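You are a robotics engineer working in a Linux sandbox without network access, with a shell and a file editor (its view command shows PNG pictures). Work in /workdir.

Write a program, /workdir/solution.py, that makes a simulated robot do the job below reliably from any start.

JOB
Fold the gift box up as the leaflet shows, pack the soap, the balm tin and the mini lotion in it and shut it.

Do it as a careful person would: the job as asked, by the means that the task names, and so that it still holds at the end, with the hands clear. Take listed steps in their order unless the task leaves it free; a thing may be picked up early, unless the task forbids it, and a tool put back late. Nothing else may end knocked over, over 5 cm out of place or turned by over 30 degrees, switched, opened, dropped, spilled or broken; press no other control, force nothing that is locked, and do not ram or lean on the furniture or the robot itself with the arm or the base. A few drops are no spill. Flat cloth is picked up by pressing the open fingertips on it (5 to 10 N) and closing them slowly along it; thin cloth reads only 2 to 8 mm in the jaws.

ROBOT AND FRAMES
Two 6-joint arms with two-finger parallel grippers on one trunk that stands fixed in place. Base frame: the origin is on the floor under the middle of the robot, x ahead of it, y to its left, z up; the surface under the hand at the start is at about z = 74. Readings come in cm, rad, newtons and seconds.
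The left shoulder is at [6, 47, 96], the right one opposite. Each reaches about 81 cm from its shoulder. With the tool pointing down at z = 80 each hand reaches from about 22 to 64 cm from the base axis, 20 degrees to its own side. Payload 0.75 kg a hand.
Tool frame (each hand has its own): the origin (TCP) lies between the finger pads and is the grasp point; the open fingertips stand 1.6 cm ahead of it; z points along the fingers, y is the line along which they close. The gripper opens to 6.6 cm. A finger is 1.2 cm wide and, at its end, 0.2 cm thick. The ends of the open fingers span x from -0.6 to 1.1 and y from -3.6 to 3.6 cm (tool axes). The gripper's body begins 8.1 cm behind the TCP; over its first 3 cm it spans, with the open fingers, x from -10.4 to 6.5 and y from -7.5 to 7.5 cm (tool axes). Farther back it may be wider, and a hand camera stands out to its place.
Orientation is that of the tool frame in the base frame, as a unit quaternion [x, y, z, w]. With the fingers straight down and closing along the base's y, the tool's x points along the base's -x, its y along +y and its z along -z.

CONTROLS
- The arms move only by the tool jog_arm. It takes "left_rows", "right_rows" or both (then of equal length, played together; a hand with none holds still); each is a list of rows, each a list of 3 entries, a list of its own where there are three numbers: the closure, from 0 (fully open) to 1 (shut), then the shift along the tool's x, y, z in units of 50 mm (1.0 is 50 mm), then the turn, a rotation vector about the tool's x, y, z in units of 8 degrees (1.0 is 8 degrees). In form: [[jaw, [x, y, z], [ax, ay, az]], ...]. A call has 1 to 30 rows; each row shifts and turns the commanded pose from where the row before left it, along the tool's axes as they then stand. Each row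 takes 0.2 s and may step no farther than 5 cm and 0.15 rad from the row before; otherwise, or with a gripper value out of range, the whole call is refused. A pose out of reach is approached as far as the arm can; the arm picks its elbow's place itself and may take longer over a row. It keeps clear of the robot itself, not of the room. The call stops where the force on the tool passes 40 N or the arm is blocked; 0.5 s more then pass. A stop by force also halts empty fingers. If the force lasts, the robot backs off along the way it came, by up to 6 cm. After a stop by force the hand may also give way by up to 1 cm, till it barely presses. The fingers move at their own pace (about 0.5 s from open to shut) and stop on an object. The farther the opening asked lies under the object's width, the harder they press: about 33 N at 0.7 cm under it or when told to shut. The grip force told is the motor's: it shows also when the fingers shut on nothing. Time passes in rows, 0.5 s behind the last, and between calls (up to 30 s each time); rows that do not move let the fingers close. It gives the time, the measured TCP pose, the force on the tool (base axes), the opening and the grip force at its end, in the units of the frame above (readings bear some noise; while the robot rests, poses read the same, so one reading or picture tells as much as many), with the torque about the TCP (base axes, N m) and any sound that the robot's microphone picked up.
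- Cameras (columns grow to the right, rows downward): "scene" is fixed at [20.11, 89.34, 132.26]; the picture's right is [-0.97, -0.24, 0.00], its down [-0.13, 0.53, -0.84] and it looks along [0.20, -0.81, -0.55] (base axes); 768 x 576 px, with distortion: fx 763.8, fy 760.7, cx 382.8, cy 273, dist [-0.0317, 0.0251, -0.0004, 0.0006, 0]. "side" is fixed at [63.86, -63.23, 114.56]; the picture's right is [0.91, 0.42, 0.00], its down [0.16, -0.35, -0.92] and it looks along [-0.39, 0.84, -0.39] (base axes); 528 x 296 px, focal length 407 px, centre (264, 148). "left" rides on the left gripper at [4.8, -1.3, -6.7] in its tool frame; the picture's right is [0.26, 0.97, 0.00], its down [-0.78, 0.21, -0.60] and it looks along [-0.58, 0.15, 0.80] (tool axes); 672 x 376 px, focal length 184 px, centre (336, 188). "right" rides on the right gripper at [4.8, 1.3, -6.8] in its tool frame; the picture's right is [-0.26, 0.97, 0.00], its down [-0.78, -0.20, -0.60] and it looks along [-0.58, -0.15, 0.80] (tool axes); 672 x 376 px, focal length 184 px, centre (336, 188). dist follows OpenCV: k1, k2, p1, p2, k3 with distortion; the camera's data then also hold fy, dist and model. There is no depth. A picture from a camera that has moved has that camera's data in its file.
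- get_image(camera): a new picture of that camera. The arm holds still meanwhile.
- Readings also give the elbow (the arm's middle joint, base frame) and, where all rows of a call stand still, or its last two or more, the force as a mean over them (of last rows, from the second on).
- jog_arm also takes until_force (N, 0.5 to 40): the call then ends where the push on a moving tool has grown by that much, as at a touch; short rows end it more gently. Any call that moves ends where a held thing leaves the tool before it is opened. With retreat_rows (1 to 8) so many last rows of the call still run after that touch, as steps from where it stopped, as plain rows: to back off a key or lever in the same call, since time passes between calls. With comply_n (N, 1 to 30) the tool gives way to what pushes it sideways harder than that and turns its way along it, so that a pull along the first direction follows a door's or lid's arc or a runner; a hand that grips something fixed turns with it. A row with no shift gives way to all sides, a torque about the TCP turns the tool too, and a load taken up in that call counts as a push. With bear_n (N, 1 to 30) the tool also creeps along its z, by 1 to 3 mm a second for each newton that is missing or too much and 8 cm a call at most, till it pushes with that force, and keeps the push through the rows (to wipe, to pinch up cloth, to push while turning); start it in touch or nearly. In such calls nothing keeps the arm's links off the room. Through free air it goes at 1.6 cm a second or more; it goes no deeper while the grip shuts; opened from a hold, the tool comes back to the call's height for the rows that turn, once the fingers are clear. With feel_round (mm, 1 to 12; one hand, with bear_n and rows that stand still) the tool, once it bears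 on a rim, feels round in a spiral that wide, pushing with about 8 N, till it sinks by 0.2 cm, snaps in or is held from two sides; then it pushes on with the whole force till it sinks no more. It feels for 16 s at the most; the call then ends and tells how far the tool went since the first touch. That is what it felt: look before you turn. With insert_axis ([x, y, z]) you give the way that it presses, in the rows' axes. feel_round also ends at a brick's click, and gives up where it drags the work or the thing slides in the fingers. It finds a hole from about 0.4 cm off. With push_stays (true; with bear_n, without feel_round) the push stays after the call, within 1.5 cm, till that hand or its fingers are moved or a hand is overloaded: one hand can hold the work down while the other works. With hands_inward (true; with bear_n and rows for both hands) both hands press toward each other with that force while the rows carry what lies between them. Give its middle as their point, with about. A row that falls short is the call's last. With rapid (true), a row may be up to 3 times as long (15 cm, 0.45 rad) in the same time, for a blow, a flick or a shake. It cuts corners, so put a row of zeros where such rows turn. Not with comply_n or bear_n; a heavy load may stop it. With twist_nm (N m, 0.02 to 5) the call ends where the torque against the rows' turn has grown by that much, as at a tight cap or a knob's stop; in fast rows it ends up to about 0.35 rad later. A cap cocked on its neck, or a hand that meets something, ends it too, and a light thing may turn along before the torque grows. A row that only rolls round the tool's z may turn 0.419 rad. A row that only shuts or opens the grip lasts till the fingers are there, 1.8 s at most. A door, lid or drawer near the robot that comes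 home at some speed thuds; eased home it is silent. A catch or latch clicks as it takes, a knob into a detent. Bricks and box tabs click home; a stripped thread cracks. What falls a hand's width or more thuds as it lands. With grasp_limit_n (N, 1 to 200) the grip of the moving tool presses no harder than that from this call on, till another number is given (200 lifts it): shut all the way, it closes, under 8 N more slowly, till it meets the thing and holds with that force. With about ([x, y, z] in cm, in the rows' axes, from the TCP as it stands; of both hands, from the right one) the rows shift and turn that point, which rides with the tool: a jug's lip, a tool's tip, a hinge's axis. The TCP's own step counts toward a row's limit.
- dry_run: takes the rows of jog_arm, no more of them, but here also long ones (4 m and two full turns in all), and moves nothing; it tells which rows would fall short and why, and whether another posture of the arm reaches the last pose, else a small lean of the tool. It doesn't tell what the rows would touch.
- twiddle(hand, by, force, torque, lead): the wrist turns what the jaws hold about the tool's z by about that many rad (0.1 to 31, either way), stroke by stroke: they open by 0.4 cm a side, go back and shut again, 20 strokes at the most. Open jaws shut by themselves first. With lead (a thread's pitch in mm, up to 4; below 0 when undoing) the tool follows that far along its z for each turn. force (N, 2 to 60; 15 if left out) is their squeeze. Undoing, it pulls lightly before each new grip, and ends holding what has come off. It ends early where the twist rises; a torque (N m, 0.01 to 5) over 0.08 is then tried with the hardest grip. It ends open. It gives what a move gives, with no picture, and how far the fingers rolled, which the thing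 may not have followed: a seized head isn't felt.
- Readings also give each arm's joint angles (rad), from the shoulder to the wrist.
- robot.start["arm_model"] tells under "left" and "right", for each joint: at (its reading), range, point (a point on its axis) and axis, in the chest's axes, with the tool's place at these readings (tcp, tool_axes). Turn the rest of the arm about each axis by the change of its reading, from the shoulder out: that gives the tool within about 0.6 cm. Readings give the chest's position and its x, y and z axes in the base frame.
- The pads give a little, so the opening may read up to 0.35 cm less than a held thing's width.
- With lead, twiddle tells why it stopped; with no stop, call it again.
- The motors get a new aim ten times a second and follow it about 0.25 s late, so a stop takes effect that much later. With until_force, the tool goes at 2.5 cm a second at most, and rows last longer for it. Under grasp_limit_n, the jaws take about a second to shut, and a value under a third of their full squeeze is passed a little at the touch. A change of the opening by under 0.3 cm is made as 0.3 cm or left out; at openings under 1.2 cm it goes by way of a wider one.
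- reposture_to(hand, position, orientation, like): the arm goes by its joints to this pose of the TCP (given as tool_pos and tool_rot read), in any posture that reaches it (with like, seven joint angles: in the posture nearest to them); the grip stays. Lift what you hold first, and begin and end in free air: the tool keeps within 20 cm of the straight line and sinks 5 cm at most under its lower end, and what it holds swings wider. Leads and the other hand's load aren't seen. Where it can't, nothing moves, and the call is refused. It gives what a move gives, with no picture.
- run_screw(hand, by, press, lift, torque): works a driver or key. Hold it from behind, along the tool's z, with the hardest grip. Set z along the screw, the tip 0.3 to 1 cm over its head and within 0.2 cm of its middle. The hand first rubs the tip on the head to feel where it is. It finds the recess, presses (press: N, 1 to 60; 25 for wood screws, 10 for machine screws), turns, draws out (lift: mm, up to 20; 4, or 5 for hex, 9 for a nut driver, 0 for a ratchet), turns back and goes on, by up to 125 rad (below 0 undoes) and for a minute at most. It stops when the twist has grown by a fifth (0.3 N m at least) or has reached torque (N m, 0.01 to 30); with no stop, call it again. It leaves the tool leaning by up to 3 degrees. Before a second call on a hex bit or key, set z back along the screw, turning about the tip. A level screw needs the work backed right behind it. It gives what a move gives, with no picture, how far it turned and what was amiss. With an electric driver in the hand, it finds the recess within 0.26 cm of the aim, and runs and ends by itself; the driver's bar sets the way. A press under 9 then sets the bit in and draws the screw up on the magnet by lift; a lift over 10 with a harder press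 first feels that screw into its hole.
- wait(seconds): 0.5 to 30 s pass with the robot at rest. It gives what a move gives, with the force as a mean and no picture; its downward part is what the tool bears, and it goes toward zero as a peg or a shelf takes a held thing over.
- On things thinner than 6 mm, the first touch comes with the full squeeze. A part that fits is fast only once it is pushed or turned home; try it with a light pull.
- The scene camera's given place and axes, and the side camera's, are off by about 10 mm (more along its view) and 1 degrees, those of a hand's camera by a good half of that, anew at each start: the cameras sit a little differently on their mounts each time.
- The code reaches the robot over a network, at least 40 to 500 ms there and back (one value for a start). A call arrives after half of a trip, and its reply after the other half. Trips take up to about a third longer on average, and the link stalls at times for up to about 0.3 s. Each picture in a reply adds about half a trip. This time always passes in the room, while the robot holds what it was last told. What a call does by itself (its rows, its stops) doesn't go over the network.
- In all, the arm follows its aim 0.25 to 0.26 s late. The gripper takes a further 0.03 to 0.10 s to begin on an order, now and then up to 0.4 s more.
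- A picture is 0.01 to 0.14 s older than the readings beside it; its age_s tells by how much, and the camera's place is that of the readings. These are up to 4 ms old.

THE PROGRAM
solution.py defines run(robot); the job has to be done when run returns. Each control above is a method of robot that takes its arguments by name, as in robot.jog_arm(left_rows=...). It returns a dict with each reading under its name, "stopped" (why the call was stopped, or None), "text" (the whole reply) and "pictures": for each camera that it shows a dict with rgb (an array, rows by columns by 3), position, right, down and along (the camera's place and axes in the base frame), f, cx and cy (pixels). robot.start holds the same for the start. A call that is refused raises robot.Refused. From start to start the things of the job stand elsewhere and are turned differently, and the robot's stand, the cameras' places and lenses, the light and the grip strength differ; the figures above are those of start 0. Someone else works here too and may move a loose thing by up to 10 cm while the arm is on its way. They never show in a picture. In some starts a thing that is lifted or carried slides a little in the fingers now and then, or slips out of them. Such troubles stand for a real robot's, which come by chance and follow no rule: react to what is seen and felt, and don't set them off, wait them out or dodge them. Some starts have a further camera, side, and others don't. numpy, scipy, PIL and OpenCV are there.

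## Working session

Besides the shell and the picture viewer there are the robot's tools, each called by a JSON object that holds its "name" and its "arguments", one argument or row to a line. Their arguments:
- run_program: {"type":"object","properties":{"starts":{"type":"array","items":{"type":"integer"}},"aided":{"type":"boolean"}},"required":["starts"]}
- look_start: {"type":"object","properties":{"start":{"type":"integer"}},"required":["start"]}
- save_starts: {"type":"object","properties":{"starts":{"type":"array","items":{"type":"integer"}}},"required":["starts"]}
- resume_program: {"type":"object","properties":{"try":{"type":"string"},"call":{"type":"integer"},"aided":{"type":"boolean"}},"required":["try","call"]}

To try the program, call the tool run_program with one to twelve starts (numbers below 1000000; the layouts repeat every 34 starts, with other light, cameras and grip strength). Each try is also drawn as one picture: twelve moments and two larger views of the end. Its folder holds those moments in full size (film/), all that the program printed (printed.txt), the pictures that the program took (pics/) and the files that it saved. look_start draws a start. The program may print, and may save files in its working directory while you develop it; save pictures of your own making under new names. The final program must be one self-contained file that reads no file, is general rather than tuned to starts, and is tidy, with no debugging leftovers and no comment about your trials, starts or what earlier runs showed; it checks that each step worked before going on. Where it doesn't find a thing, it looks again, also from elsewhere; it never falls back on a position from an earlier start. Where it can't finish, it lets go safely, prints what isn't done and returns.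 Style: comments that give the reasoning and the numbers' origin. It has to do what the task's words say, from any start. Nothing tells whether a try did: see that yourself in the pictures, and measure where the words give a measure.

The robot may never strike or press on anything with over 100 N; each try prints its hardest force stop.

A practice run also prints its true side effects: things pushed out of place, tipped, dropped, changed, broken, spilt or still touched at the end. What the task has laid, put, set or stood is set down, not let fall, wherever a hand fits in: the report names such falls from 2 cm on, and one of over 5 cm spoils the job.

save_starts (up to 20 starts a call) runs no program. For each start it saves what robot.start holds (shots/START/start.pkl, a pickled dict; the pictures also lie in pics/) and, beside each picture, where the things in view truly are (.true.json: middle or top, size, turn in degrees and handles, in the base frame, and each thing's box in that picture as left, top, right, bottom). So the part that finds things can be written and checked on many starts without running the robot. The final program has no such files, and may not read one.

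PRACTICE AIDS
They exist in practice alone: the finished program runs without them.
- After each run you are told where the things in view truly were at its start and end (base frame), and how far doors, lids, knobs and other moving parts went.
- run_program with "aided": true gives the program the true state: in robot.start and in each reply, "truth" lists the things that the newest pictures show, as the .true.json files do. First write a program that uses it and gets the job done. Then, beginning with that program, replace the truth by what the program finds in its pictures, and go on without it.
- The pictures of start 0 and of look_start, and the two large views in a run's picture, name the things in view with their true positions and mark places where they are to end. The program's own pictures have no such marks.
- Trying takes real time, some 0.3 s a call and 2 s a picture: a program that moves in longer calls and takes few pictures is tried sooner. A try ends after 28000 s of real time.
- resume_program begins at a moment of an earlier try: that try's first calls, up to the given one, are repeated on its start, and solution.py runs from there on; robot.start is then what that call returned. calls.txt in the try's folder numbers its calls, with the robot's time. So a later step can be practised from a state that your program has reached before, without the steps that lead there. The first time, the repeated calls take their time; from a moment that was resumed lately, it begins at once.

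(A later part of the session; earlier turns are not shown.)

View /workdir/pics/m0.png

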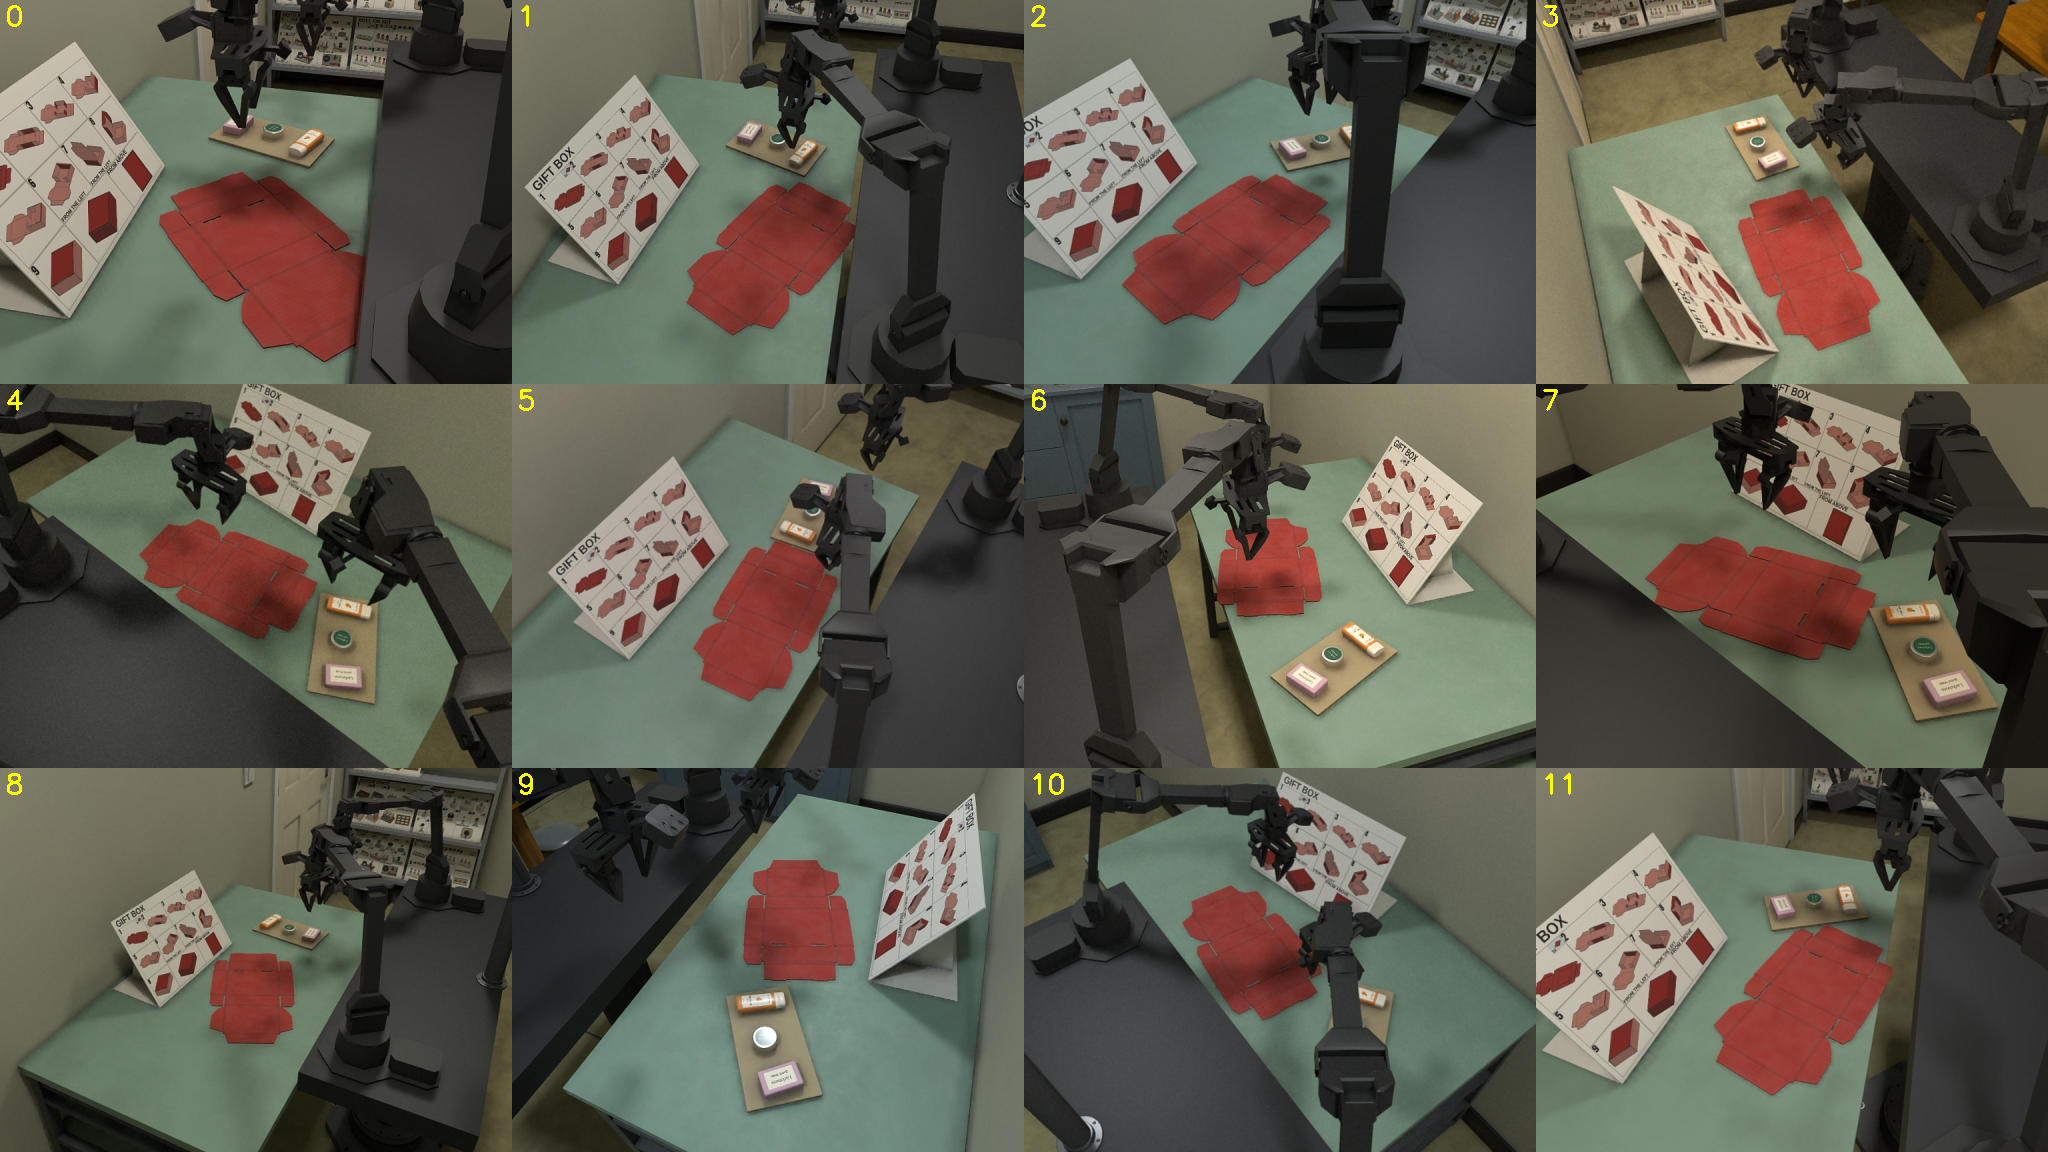

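View /workdir/pics/m1.png

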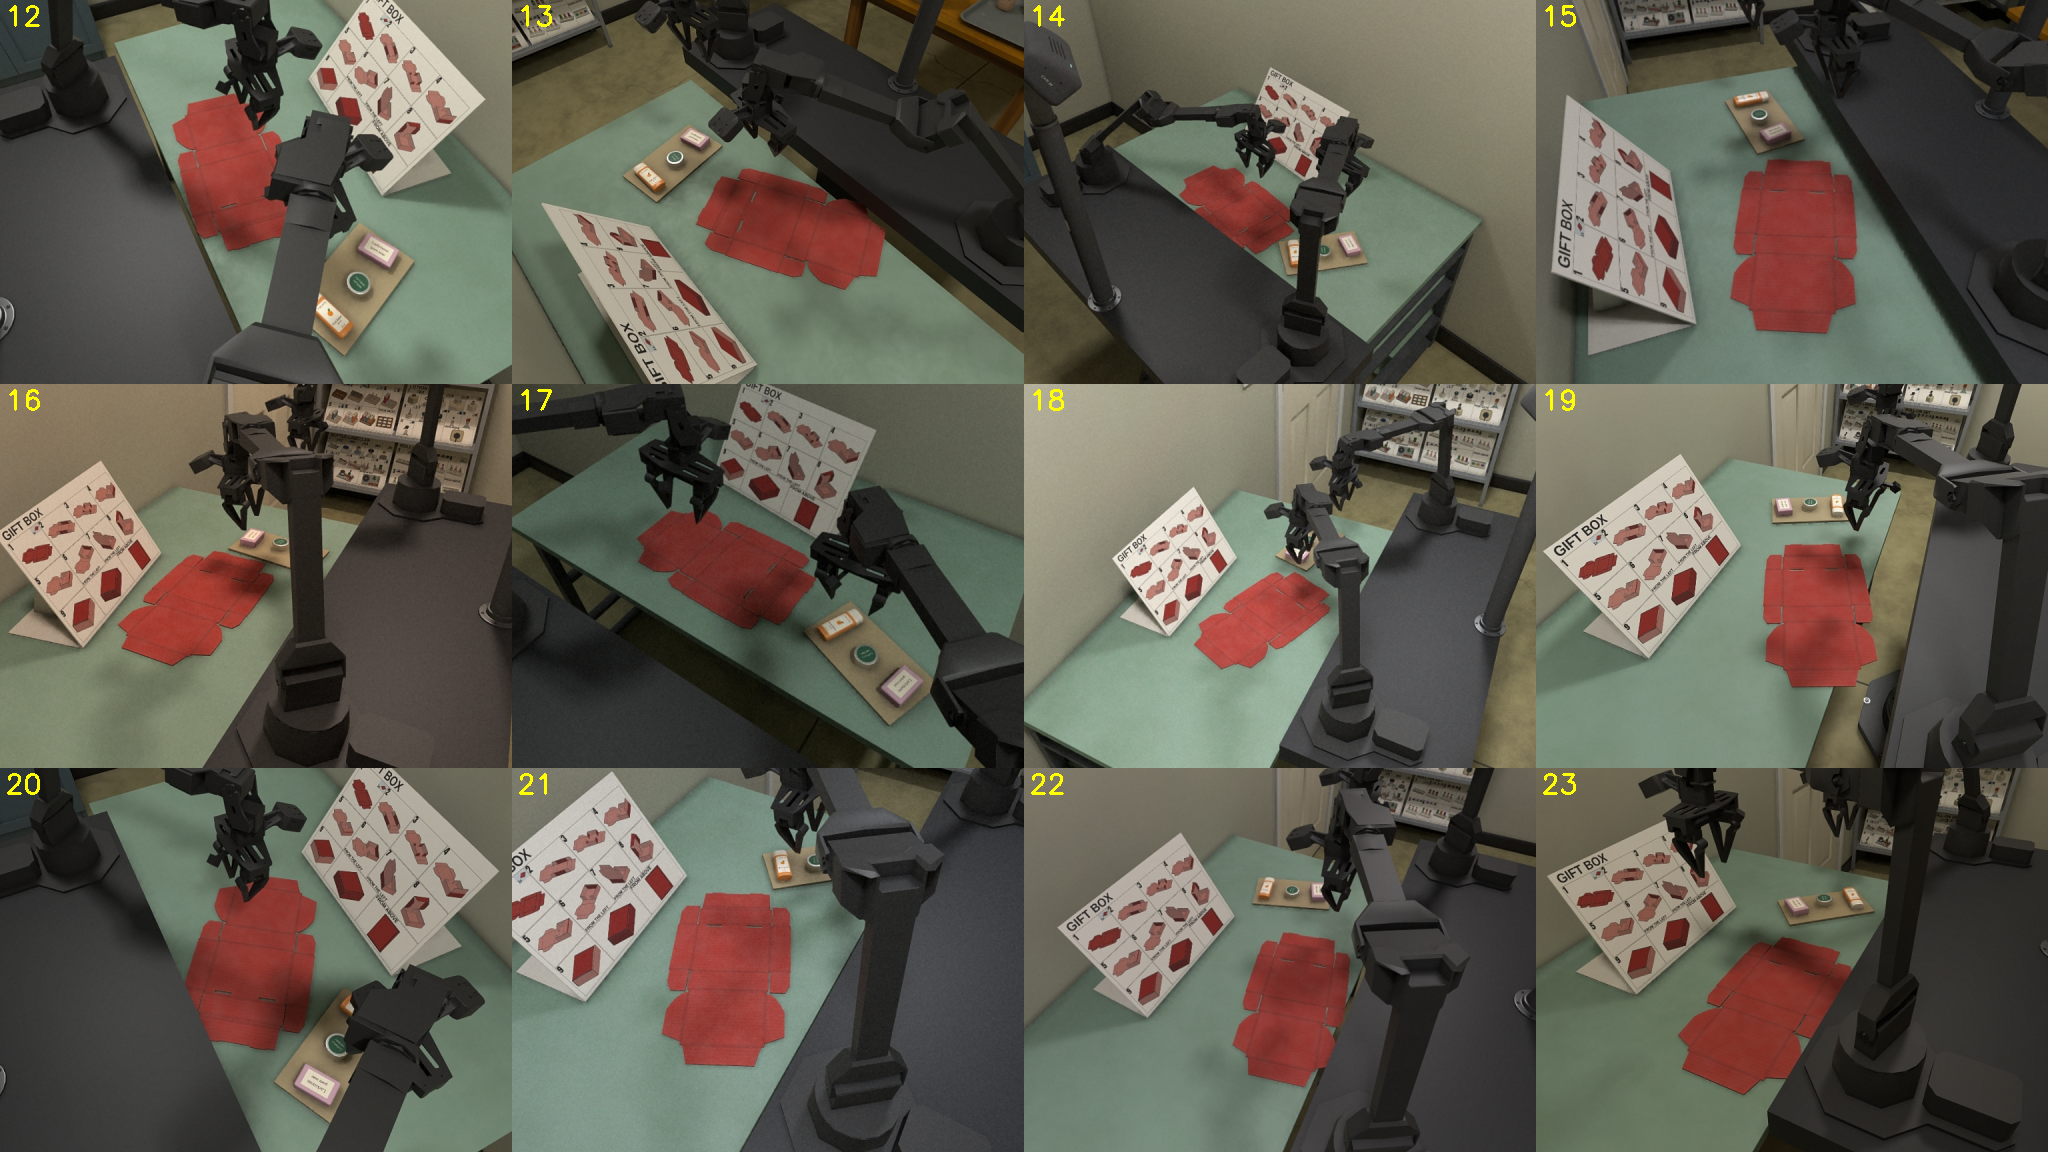

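View /workdir/pics/m2.png

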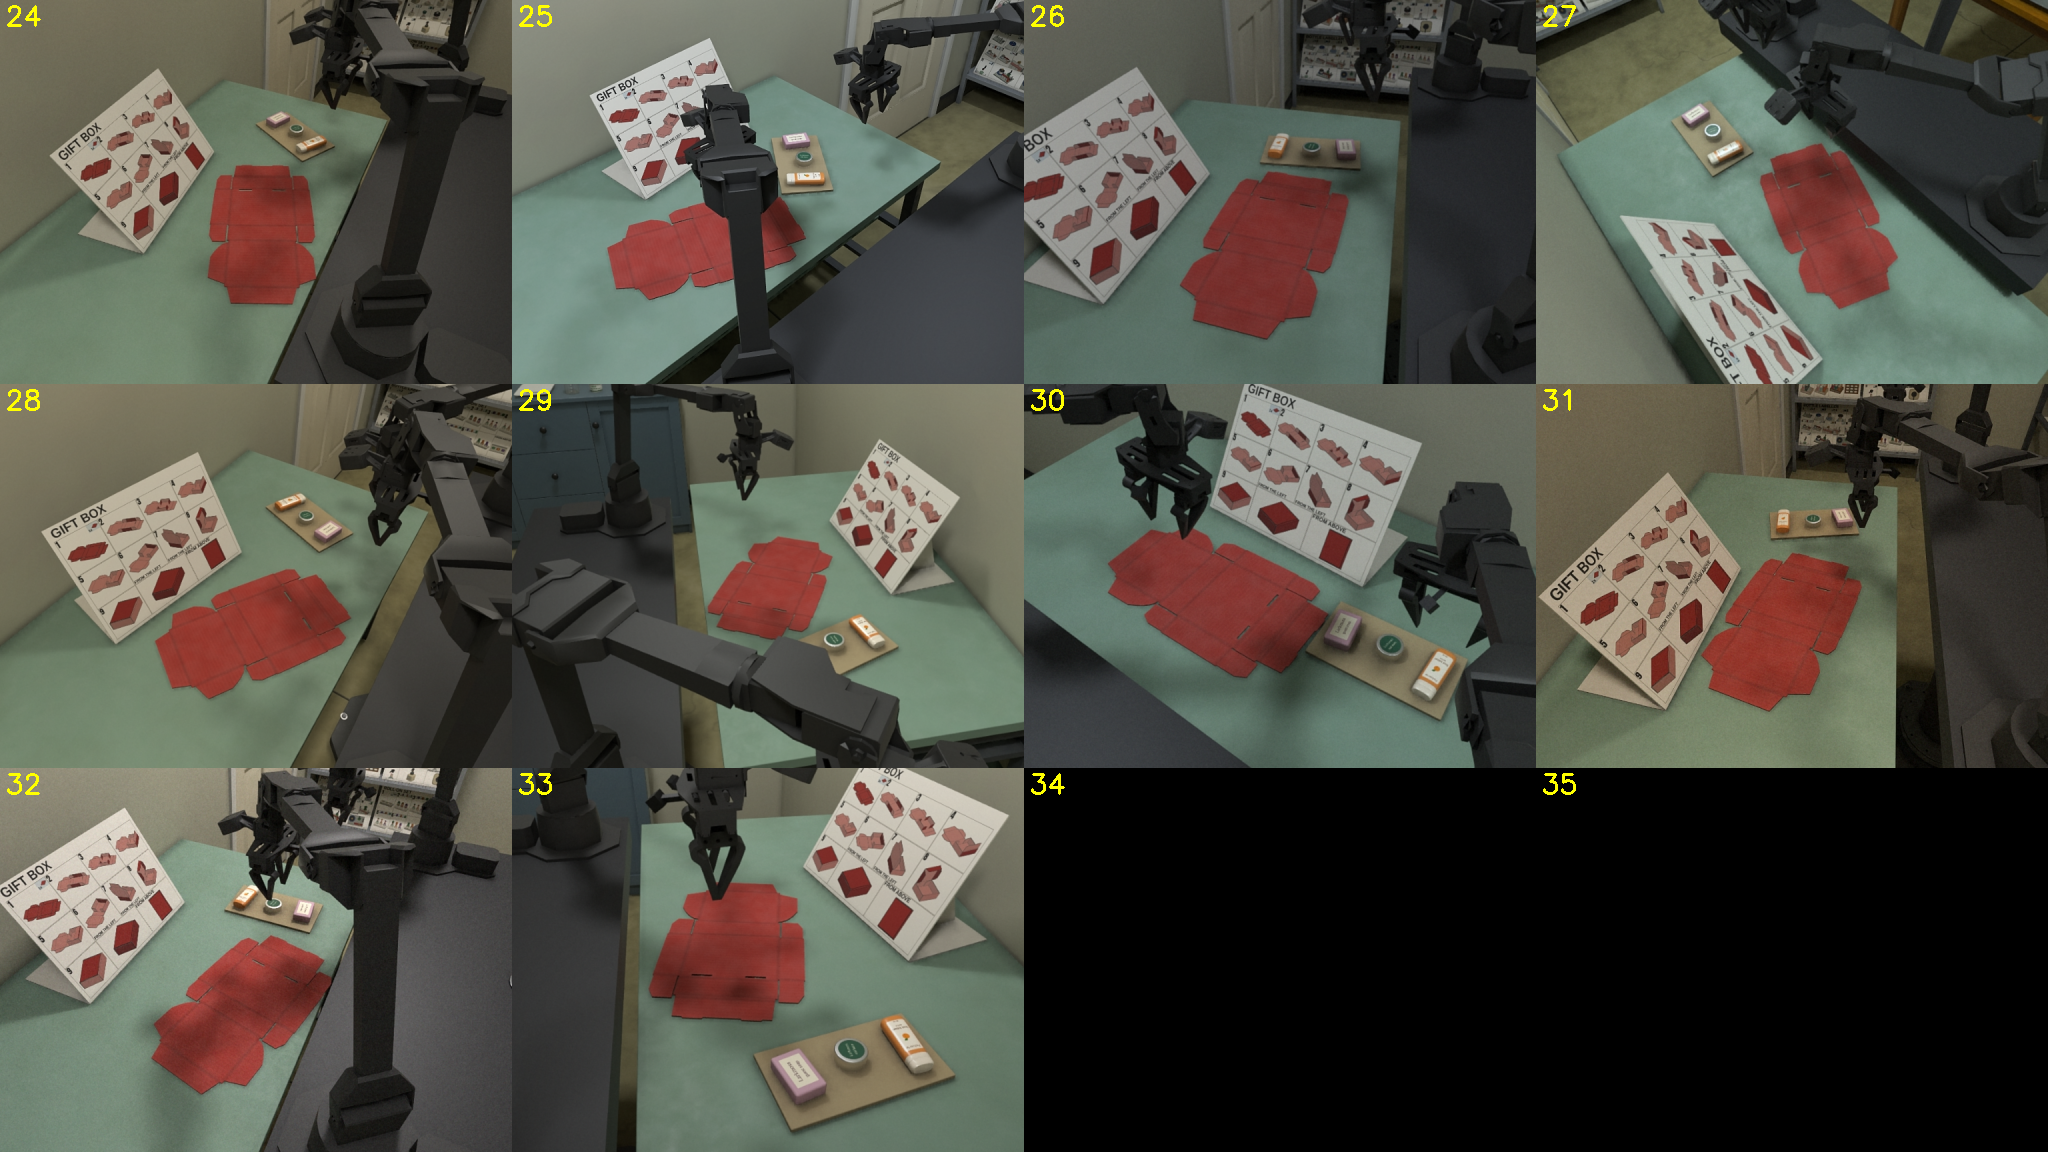

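```bash
cd /workdir; python3 -c "import mujoco; print(mujoco.__version__)"; python3 -m pip list 2>/dev/null | head -50; which gcc g++ ffmpeg
```

```text
3.10.0which: no gcc in (/usr/local/sbin:/usr/local/bin:/usr/sbin:/usr/bin:/sbin:/bin)
which: no g++ in (/usr/local/sbin:/usr/local/bin:/usr/sbin:/usr/bin:/sbin:/bin)
which: no ffmpeg in (/usr/local/sbin:/usr/local/bin:/usr/sbin:/usr/bin:/sbin:/bin)
```

```bash
mkdir -p /workdir/dev; cd /workdir; cat > dev/lib0.py <<'EOF'
import numpy as np, cv2, pickle, math
from scipy.spatial.transform import Rotation as Rot
np.set_printoptions(precision=2, suppress=True, linewidth=160)
def unit(v):
    v=np.asarray(v,float); return v/np.linalg.norm(v)
def frame(z,x):
    z=unit(z); x=np.asarray(x,float); x=unit(x-z*(x@z)); return np.column_stack([x,np.cross(z,x),z])
class Bot:
    def __init__(s,robot):
        s.r=robot; s.last=robot.start
        s.cmd={h:s.meas(h) for h in ('left','right')}
        s.jaw={h:0.0 for h in ('left','right')}
    def meas(s,h):
        return np.array(s.last[h+'_tool_pos'],float),Rot.from_quat(s.last[h+'_tool_rot']).as_matrix()
    def rows(s,h,p,R,jaw=None,step=2.5,ang=0.12):
        p0,R0=s.cmd[h]
        if jaw is not None: s.jaw[h]=jaw
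        w=Rot.from_matrix(R0.T@R).as_rotvec(); d=np.asarray(p,float)-p0
        n=max(1,int(math.ceil(max(np.linalg.norm(d)/step,np.linalg.norm(w)/ang))))
        out=[]
        for i in range(n):
            Ri=R0@Rot.from_rotvec(w*i/n).as_matrix()
            out.append([s.jaw[h],list(Ri.T@d/n/5),list(w/n/math.radians(8))])
        s.cmd[h]=(np.asarray(p,float),R)
        return out
    def go(s,h,p,R=None,jaw=None,step=2.5,**kw):
        if R is None: R=s.cmd[h][1]
        rows=s.rows(h,p,R,jaw,step)
        for i in range(0,len(rows),30):
            s.last=s.r.jog_arm(**{h+'_rows':rows[i:i+30]},**kw)
        pm,Rm=s.meas(h)
        print(h,'t',s.last['t'],'cmd',np.asarray(p),'err',pm-p,'rot',np.degrees(Rot.from_matrix(Rm@R.T).as_rotvec()),'F',s.last[h+'_contact_force'],'w',s.last[h+'_gripper_width'],s.last['stopped'],list(s.last.get('pictures',{})))
        return s.last
EOF
cat > dev/e1.py <<'EOF'
def run(robot):
    b=Bot(robot)
    T={t['name']:t for t in robot.start['truth']} if isinstance(robot.start['truth'],list) else robot.start['truth']
    print(robot.start['truth'])
    # leaflet
    c=np.array([68.0,34.0,87.3]); a=math.radians(11); f=np.array([math.cos(a),math.sin(a),0]); l=np.array([-f[1],f[0],0])
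    R=frame(f*1.0+np.array([0,0,-0.1]),[0,0,1])
    R=frame([0,0,-1],-f)
    r=b.go('left',[40,28,98],R)
    print(r['text'])
    for (dl,dz,df) in [(12,98,-9),(4,98,-9),(-4,98,-9),(-12,98,-9),(-12,90,-14),(-4,90,-14),(4,90,-14),(12,90,-14)]:
        p=c+l*dl+f*df; p[2]=dz
        r=b.go('left',p-f*5,R)
        r=robot.get_image(camera='left')
    print(r['text'])
    for p in [(36,22,100),(36,38,92),(36,22,92),(36,8,92)]:
        b.go('left',p,frame([-0.5,0,-1],[-1,0,0]))
        r=robot.get_image(camera='left')
EOF
cat dev/lib0.py dev/e1.py > solution.py
```

```text
(no output)
```

{"name": "run_program", "arguments": {
  "starts": [10],
  "aided": true
}}

```text
start 10: the program ran to its end; ended at 28 s after 25 calls; force stops 0; side effects: none; picture: runs/003_start10/film.png
truly, at the start (base frame, cm): gift box middle [36.1, 21.7, 74.1], turned -6.0 degrees; soap middle [36.7, -15.7, 75.9], turned 135.0 degrees; gift box inside top [36.1, 21.8, 74.3], turned -6.0 degrees; balm tin middle [43.0, -9.5, 75.8], turned 119.0 degrees; mini lotion middle [50.5, -4.8, 75.9], turned -146.0 degrees; gift box right back ear middle [47.9, 29.8, 74.1], turned to 0.0 degrees (shut 90.0, open 0.0); gift box right side middle [47.1, 20.6, 74.1], turned to 0.0 degrees (shut 90.0, open 0.0); gift box back wall middle [36.9, 30.9, 74.1], turned to -0.0 degrees (shut 90.0, open 0.0); gift box right lid wing middle [47.8, 39.0, 74.1], turned to 0.0 degrees (shut 90.0, open 0.0); parts board middle [43.6, -10.2, 74.4], turned 129.0 degrees; leaflet middle [68.0, 34.0, 87.3], turned -79.0 degrees; gift box lid middle [37.8, 39.7, 74.1], turned to -0.0 degrees (shut 90.0, open 0.0); gift box inner wall middle [34.6, 7.0, 74.1], turned to 0.0 degrees (shut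 90.0, open 0.0); gift box right front ear middle [46.1, 11.1, 74.1], turned to -0.0 degrees (shut 90.0, open 0.0); gift box wall top middle [34.9, 9.6, 74.1], turned to -0.0 degrees (shut 90.0, open 0.0); gift box front wall middle [35.2, 12.4, 74.1], turned to -0.0 degrees (shut 90.0, open 0.0)
truly, at the end (base frame, cm): gift box middle [36.1, 21.7, 74.1], turned -6.0 degrees; soap middle [36.7, -15.7, 75.9], turned 135.0 degrees; gift box inside top [36.1, 21.8, 74.3], turned -6.0 degrees; balm tin middle [43.0, -9.5, 75.8], turned 119.0 degrees; mini lotion middle [50.5, -4.8, 75.9], turned -146.0 degrees; gift box wall top middle [34.9, 9.6, 74.1], turned to -0.0 degrees (shut 90.0, open 0.0); gift box front wall middle [35.2, 12.4, 74.1], turned to -0.0 degrees (shut 90.0, open 0.0); gift box inner wall middle [34.6, 7.0, 74.1], turned to 0.0 degrees (shut 90.0, open 0.0); gift box right front ear middle [46.1, 11.1, 74.1], turned to -0.0 degrees (shut 90.0, open 0.0); gift box left front ear middle [24.1, 13.3, 74.1], turned to -0.0 degrees (shut 90.0, open 0.0); gift box right side middle [47.1, 20.6, 74.1], turned to 0.0 degrees (shut 90.0, open 0.0); gift box left side middle [25.0, 22.7, 74.1], turned to 0.0 degrees (shut 90.0, open 0.0); parts board middle [43.6, -10.2, 74.4], turned 129.0 degrees; gift box back wall middle [36.9, 30.9, 74.1], turned to -0.0 degrees (shut 90.0, open 0.0); gift box right back ear middle [47.9, 29.8, 74.1], turned to 0.0 degrees (shut 90.0, open 0.0); gift box left back ear middle [25.9, 31.9, 74.1], turned to 0.0 degrees (shut 90.0, open 0.0)
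truly, parts that move: gift box right back ear turns from 90 (shut) to 0 (open) degrees: 0 at the start, 0 to 0 on the way, 0 at the end; gift box right side turns from 90 (shut) to 0 (open) degrees: 0 at the start, 0 to 0 on the way, 0 at the end; gift box back wall turns from 90 (shut) to 0 (open) degrees: -0 at the start, -0 to -0 on the way, -0 at the end; gift box right lid wing turns from 90 (shut) to 0 (open) degrees: 0 at the start, 0 to 0 on the way, 0 at the end; gift box lid turns from 90 (shut) to 0 (open) degrees: -0 at the start, -0 to -0 on the way, -0 at the end; gift box inner wall turns from 90 (shut) to 0 (open) degrees: 0 at the start, 0 to 0 on the way, 0 at the end; gift box right front ear turns from 90 (shut) to 0 (open) degrees: -0 at the start, -0 to -0 on the way, -0 at the end; gift box wall top turns from 90 (shut) to 0 (open) degrees: -0 at the start, -0 to -0 on the way, -0 at the end
ow': -0.0, 'shut_open': [90.0, 0.0]}, {'name': 'gift box front wall', 'centre': [35.2, 12.4, 74.1], 'moves': 'turns', 'axis': [-1.0, 0.1, 0.0], 'pivot': [35.4, 14.8, 74.1], 'now': -0.0, 'shut_open': [90.0, 0.0]}]
left t 1.3 cmd [40 28 98] err [ 0.26  0.01 -0.34] rot [ 0.22  0.14 -0.33] F [3.1, -2.4, 0.9] w 6.59 None []
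t: 1.3
left_tool_pos: [40.26, 28.01, 97.66]
left_tool_rot: [-0.093, 0.996, 0.002, -0.001]
left_contact_force: [3.1, -2.4, 0.9]
left_wrist_torque: [-0.02, 0.04, -0.05]
left_gripper_width: 6.59
left_grip_force: 0.0
left_joint angles: [0.508, 0.141, 0.0, 1.672, -0.002, 1.332, 0.695]
left_elbow: [14.9, 42.09, 124.91]
right_tool_pos: [34.67, -5.89, 98.01]
right_tool_rot: [-0.003, 1.0, -0.011, -0.008]
right_contact_force: [-0.5, -0.5, -0.2]
right_wrist_torque: [0.02, 0.04, 0.0]
right_gripper_width: 6.59
right_grip_force: 0.0
right_joint angles: [0.962, 0.545, 0.0, 1.045, 0.0, 1.578, 0.953]
right_elbow: [17.79, -30.1, 118.61]
left joints allow a turn about the tool's z of: [3.665, -2.269]
chest position: [0.02, 0.0, 96.0]
chest axes: [[1.0, 0.0, 0.0], [0.0, 1.0, 0.0], [0.0, 0.0, 1.0]]
left t 3.7 cmd [51.97 43.11 98.  ] err [-0.29 -0.08  0.03] rot [-0.25  0.21  0.14] F [-4.2, -0.1, -1.3] w 6.59 None []
left t 5.5 cmd [53.49 35.26 98.  ] err [-0.13  0.16  0.07] rot [-0.25  0.21 -0.22] F [-5.1, 1.2, -1.1] w 6.59 None []
left t 7.4 cmd [55.02 27.4  98.  ] err [-0.09  0.17  0.17] rot [-0.14  0.22 -0.22] F [-5.8, 1.1, -1.3] w 6.59 None []
left t 9.3 cmd [56.55 19.55 98.  ] err [-0.32  1.93  0.19] rot [-0.01  0.11 -0.22] F [-2.6, 2.1, -0.2] w 6.59 None []
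left t 11.2 cmd [51.64 18.6  90.  ] err [-0.26  2.04 -0.95] rot [ 0.48  0.97 -0.09] F [5.3, -3.9, -0.3] w 6.59 None []
left t 13.0 cmd [50.11 26.45 90.  ] err [-0.39  1.76 -0.76] rot [0.39 0.73 0.02] F [4.6, -1.8, 0.7] w 6.59 None []
left t 14.9 cmd [48.59 34.3  90.  ] err [-0.39  1.71 -0.59] rot [0.06 0.58 0.02] F [3.4, -0.8, -1.3] w 6.59 None []
left t 16.7 cmd [47.06 42.15 90.  ] err [-0.38  1.6  -0.59] rot [-0.18  0.67  0.02] F [4.7, -1.1, 0.2] w 6.59 None []
taken
left t 20.0 cmd [ 36  22 100] err [-0.49  2.15  0.07] rot [ 0.11 -0.8  -0.03] F [-3.2, 2.6, -1.9] w 6.59 None []
left t 22.6 cmd [36 38 92] err [-0.23  1.66 -0.11] rot [-0.22 -0.22  0.05] F [2.8, -0.4, -0.1] w 6.59 None []
left t 25.2 cmd [36 22 92] err [-0.37  2.14  0.08] rot [ 0.09 -0.8  -0.14] F [-2.5, 1.2, -0.7] w 6.59 None []
left t 27.4 cmd [36  8 92] err [-0.33  2.14 -0.03] rot [ 0.33 -0.8  -0.08] F [-3.8, 3.9, -0.5] w 6.59 None []
```

```bash
cd /workdir; ls runs runs/003_start10 runs/003_start10/pics runs/003_start10/film| tr '\n' ' '; cat runs/003_start10/calls.txt | head -8; python3 -c "
import cv2,glob,numpy as np
fs=sorted(glob.glob('runs/003_start10/pics/*_left.png'))[1:]
print(len(fs))
ims=[cv2.imread(f)[::-1,::-1] for f in fs]
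cv2.imwrite('pics/a.png',np.vstack([np.hstack(ims[i:i+2]) for i in (0,2,4)]))
"
```

```text
runs: 003_start10  runs/003_start10: calls.txt film film.png pics printed.txt solution.py  runs/003_start10/film: 00_0s.png 01_0s.png 02_6s.png 03_6s.png 04_11s.png 05_11s.png 06_17s.png 07_17s.png 08_23s.png 09_23s.png 10_28s.png 11_28s.png  runs/003_start10/pics: 000_left.json 000_left.png 000_right.json 000_right.png 000_scene.json 000_scene.png 000_side.json 000_side.png 003_left.json 003_left.png 006_left.json 006_left.png 008_left.json 008_left.png 010_left.json 010_left.png 013_left.json 013_left.png 015_left.json 015_left.png 017_left.json 017_left.png 020_left.json 020_left.png 022_left.json 022_left.png 025_left.json 025_left.png 027_left.json 027_left.png 029_left.json 029_left.png 1 1.3 s jog_arm
2 3.7 s jog_arm
3 3.9 s get_image
4 5.5 s jog_arm
5 5.7 s get_image
6 7.4 s jog_arm
7 7.6 s get_image
8 9.3 s jog_arm
12
```

View /workdir/pics/a.png

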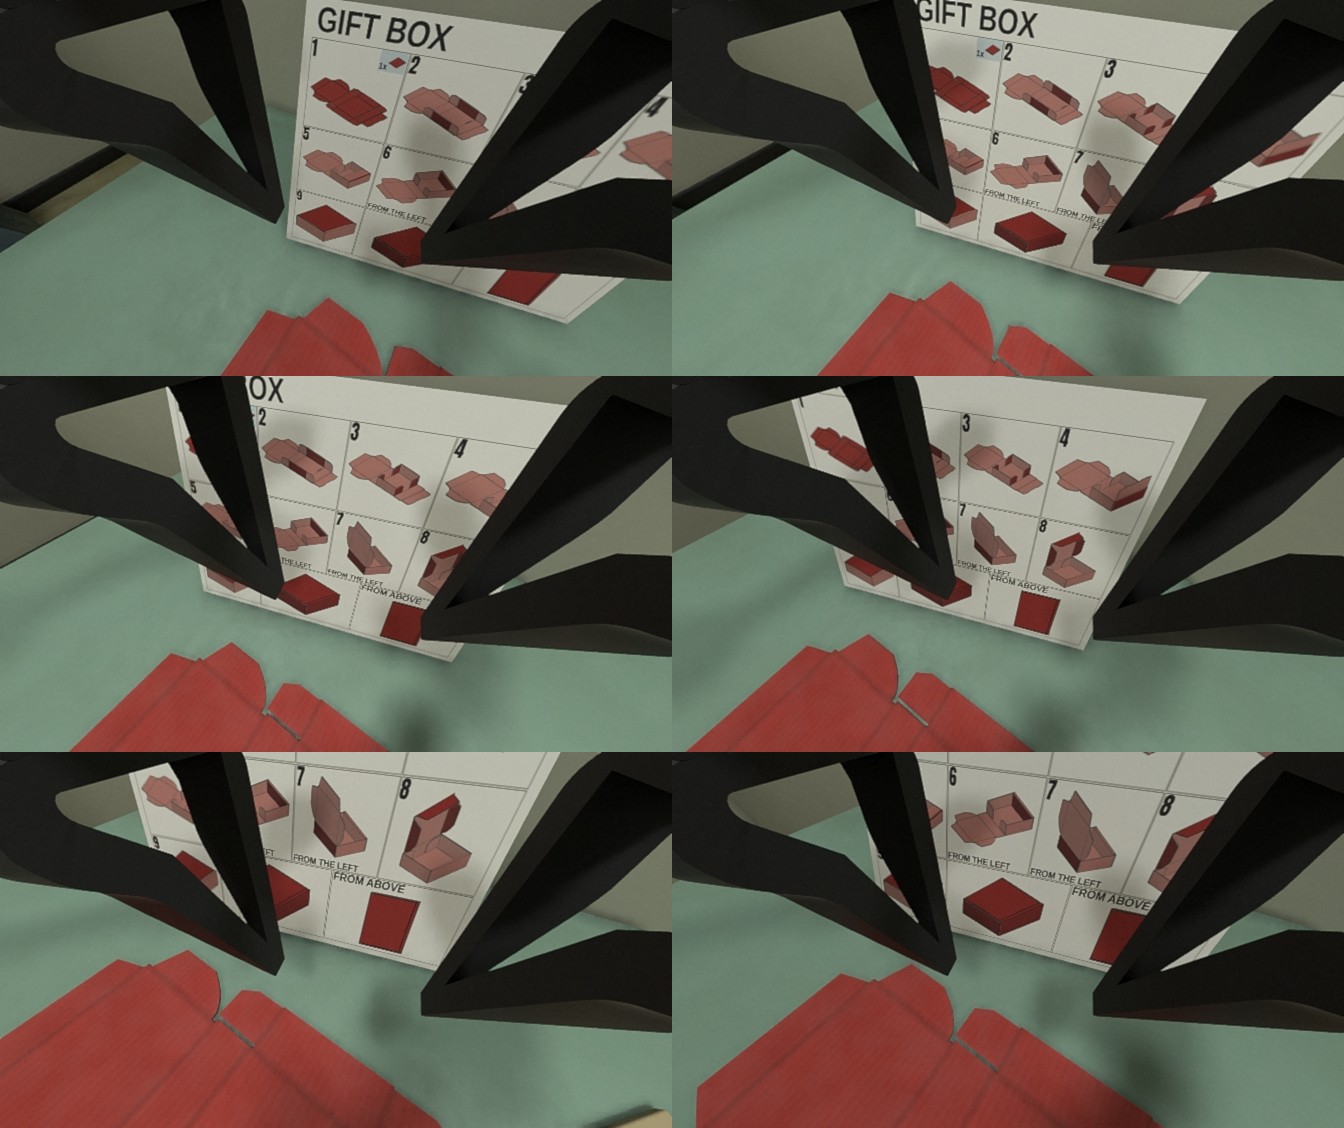

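```bash
cd /workdir; cat > dev/leaf.py <<'EOF'
import cv2,numpy as np,glob
sift=cv2.SIFT_create(contrastThreshold=0.02)
im=cv2.imread('shots/30/pics/000_scene.png')
src=np.float32([[328,-14],[595,88],[512,302],[280,183]])
W,H=1680,1260
Hm=cv2.getPerspectiveTransform(src,np.float32([[0,0],[W,0],[W,H],[0,H]]))
ref=cv2.warpPerspective(im,Hm,(W,H),flags=cv2.INTER_CUBIC)
g=cv2.cvtColor(ref,6)
k0,d0=sift.detectAndCompute(cv2.resize(g,None,fx=.4,fy=.4,interpolation=cv2.INTER_AREA),None)
acc=np.zeros((H,W,3)); ws=np.zeros((H,W,1))
for f in sorted(glob.glob('shots/*/pics/000_left.png')+glob.glob('shots/*/pics/000_scene.png')+glob.glob('runs/003*/pics/*left.png')):
    a=cv2.imread(f); a2=cv2.resize(a,None,fx=2,fy=2,interpolation=cv2.INTER_CUBIC)
    k,d=sift.detectAndCompute(cv2.cvtColor(a2,6),None)
    m=[x for x,y in cv2.BFMatcher().knnMatch(d,d0,k=2) if x.distance<.8*y.distance]
    if len(m)<15: continue
    Hh,inl=cv2.findHomography(np.float32([k[x.queryIdx].pt for x in m]),np.float32([k0[x.trainIdx].pt for x in m])/.4,cv2.RANSAC,6)
    if Hh is None or inl.sum()<20: continue
    w=cv2.warpPerspective(a2,Hh,(W,H),flags=cv2.INTER_CUBIC).astype(float)
    Hi=np.linalg.inv(Hh); yy,xx=np.mgrid[:H,:W]; den=Hi[2,0]*xx+Hi[2,1]*yy+Hi[2,2]
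    sc=np.abs(np.linalg.det(Hi)/den**3)
    ok=cv2.erode((w.max(2)>45).astype(np.uint8),np.ones((1,1)))
    big=cv2.blur((w.max(2)>45).astype(np.float32),(41,41))>0.8
    wt=(big*sc**5)[...,None]; acc+=w*wt; ws+=wt
out=acc/np.maximum(ws,1e-12)
out=out+1.0*(out-cv2.GaussianBlur(out,(0,0),4))
cv2.imwrite('pics/leaf.png',np.clip(out*1.25,0,255).astype(np.uint8))
EOF
python3 dev/leaf.py
```

```text
(no output)
```

View /workdir/pics/leaf.png

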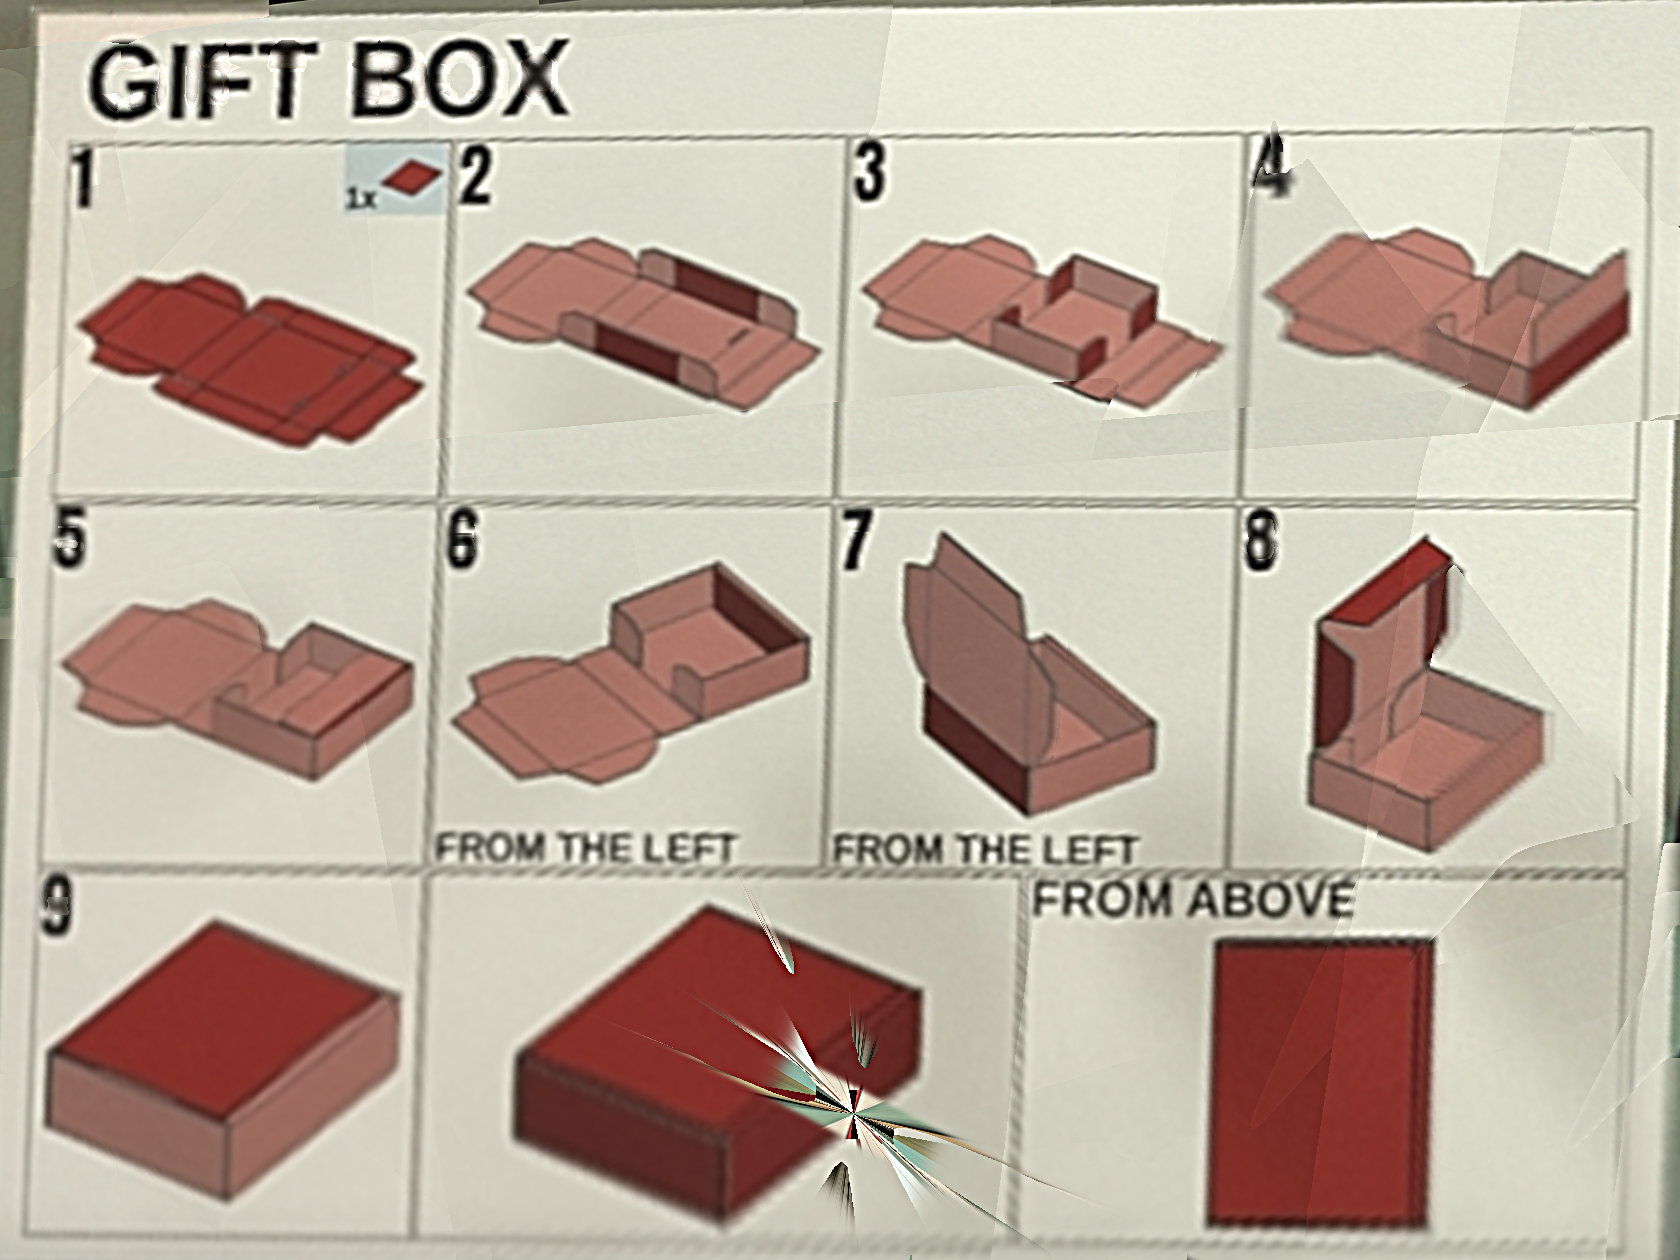

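```bash
cd /workdir; cat > dev/geom.py <<'EOF'
import json,glob,pickle,numpy as np,cv2,collections
np.set_printoptions(precision=2,suppress=True)
def truth(s):
    T={}
    for f in glob.glob(f'shots/{s}/pics/*.true.json'):
        for t in json.load(open(f))['things']: T[t['name']]=t
    return T
def proj(c,P):
    d=P-c['position']; x=d@c['right']; y=d@c['down']; z=d@c['along']; x=x/z;y=y/z
    if 'dist' in c:
        k1,k2,p1,p2,k3=c['dist']; r=x*x+y*y; g=1+k1*r+k2*r*r+k3*r**3
        x,y=x*g+2*p1*x*y+p2*(r+2*x*x),y*g+p1*(r+2*y*y)+2*p2*x*y
    return np.stack([c['cx']+c['f']*x,c['cy']+c.get('fy',c['f'])*y],-1)
if __name__=='__main__':
  A=collections.defaultdict(list); ims={}
  for s in range(34):
    T=truth(s); b=T['gift box']; a=np.radians(b['yaw']); R=np.array([[np.cos(a),-np.sin(a),0],[np.sin(a),np.cos(a),0],[0,0,1]]); c=np.array(b['centre']); c[2]=74
    for n,t in T.items():
        if 'pivot' in t: A[n].append(np.r_[(np.array(t['pivot'])-c)@R,(np.array(t['centre'])-c)@R,np.array(t['axis'])@R,t['shut_open'], (np.array(t['handles'][0])-c)@R if 'handles' in t else []])
        if n=='leaflet': print(s,'leaflet in box frame',(np.array(t['centre'])-c)@R,t['yaw']-b['yaw'])
    d=pickle.load(open(f'shots/{s}/start.pkl','rb')); cam=d['pictures']['scene']
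    yy,xx=np.mgrid[32:-20:-0.04,-16:16:0.04]
    P=np.stack([xx,yy,0*xx+.25],-1)@R.T+c
    uv=proj(cam,P).astype(np.float32)
    ims[s]=cv2.remap(cam['rgb'][...,::-1].copy(),uv[...,0],uv[...,1],cv2.INTER_CUBIC)
  for n,v in A.items(): print(n,len(v),np.mean(v,0))
  red=lambda im:cv2.GaussianBlur(((im[...,2].astype(np.float32)-im[...,1])/(im.astype(np.float32).sum(2)+20)).clip(0,.25),(0,0),3)
  ref=red(ims[33]); Ws=[];out=[]
  for s in [33,0,3,7,9,11,15,19,21,22,26,27,28,30,24,13,4,17,31]:
    W=np.eye(3,dtype=np.float32)
    try: cc,W=cv2.findTransformECC(cv2.resize(ref,None,fx=.25,fy=.25),cv2.resize(red(ims[s]),None,fx=.25,fy=.25),W,cv2.MOTION_HOMOGRAPHY,(3,200,1e-6))
    except Exception as e: continue
    S=np.diag([4,4,1.]); W=S@W@np.linalg.inv(S)
    if cc>0.985: Ws.append(W/W[2,2]); out.append(cv2.warpPerspective(ims[s],W,(800,1300),flags=cv2.WARP_INVERSE_MAP+cv2.INTER_CUBIC))
  print(len(out)); m=np.mean(out,0).astype(np.uint8)
  m=cv2.warpPerspective(m,np.mean(Ws,0),(800,1300))
  m=np.clip(m*1.5,0,255).astype(np.uint8)
  for x in range(-15,16): cv2.line(m,(int((x+16)*25),0),(int((x+16)*25),20 if x%5 else 1300),(255,255,0),1)
  for y in range(-19,32): cv2.line(m,(0,int((32-y)*25)),(20 if y%5 else 800,int((32-y)*25)),(255,255,0),1)
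  cv2.imwrite('pics/blank.png',m)
EOF
python3 dev/geom.py
```

```text
10 leaflet in box frame [30.44 15.57 13.3 ] -73.0
gift box back wall 34 [ 0.01  6.91  0.1   0.01  9.31  0.1   1.   -0.    0.   90.    0.  ]
gift box right side 32 [ 8.65 -0.02  0.1  11.07 -0.02  0.1  -0.   -1.    0.   90.    0.  ]
gift box right back ear 19 [11.14  6.53  0.1  11.06  9.23  0.1   1.   -0.    0.   90.    0.   10.65
 11.28  0.1 ]
gift box front wall 34 [-0.03 -6.91  0.1  -0.02 -9.33  0.1  -1.    0.    0.   90.    0.  ]
gift box left side 32 [ -8.65   0.01   0.1  -11.07   0.02   0.1    0.     1.     0.    90.
   0.  ]
gift box right front ear 17 [ 11.1   -6.6    0.1   11.02  -9.53   0.1   -1.     0.     0.    90.
   0.    10.6  -11.79   0.1 ]
gift box wall top 34 [ -0.03 -11.71   0.1   -0.03 -12.07   0.1   -1.     0.     0.    90.
   0.  ]
gift box left front ear 33 [-11.14  -6.55   0.1  -11.07  -9.47   0.1   -1.     0.     0.    90.
   0.   -10.11 -11.75   0.1 ]
gift box left back ear 32 [-11.11   6.6    0.1  -11.02   9.29   0.1    1.    -0.     0.    90.
   0.   -10.05  11.34   0.1 ]
gift box lid 27 [ 0.01 11.71  0.1   0.02 18.12  0.1   1.   -0.    0.   90.    0.  ]
gift box inner wall 30 [ -0.03 -12.39   0.1   -0.03 -14.76   0.1   -1.     0.     0.    90.
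   0.    -0.03 -16.33   0.1 ]
gift box left lid wing 21 [ -8.15  18.16   0.1   -9.95  18.44   0.1    0.     1.     0.    90.
   0.   -11.35  19.56   0.1 ]
gift box right lid wing 3 [ 8.19 18.11  0.1   9.98 18.43  0.1   0.   -1.    0.   90.    0.   11.38
 19.52  0.1 ]
gift box lid flap 1 [-0.2  24.5   0.1  -0.2  26.5   0.1   1.    0.01  0.   90.    0.   -0.2
 27.7   0.1 ]
1
```

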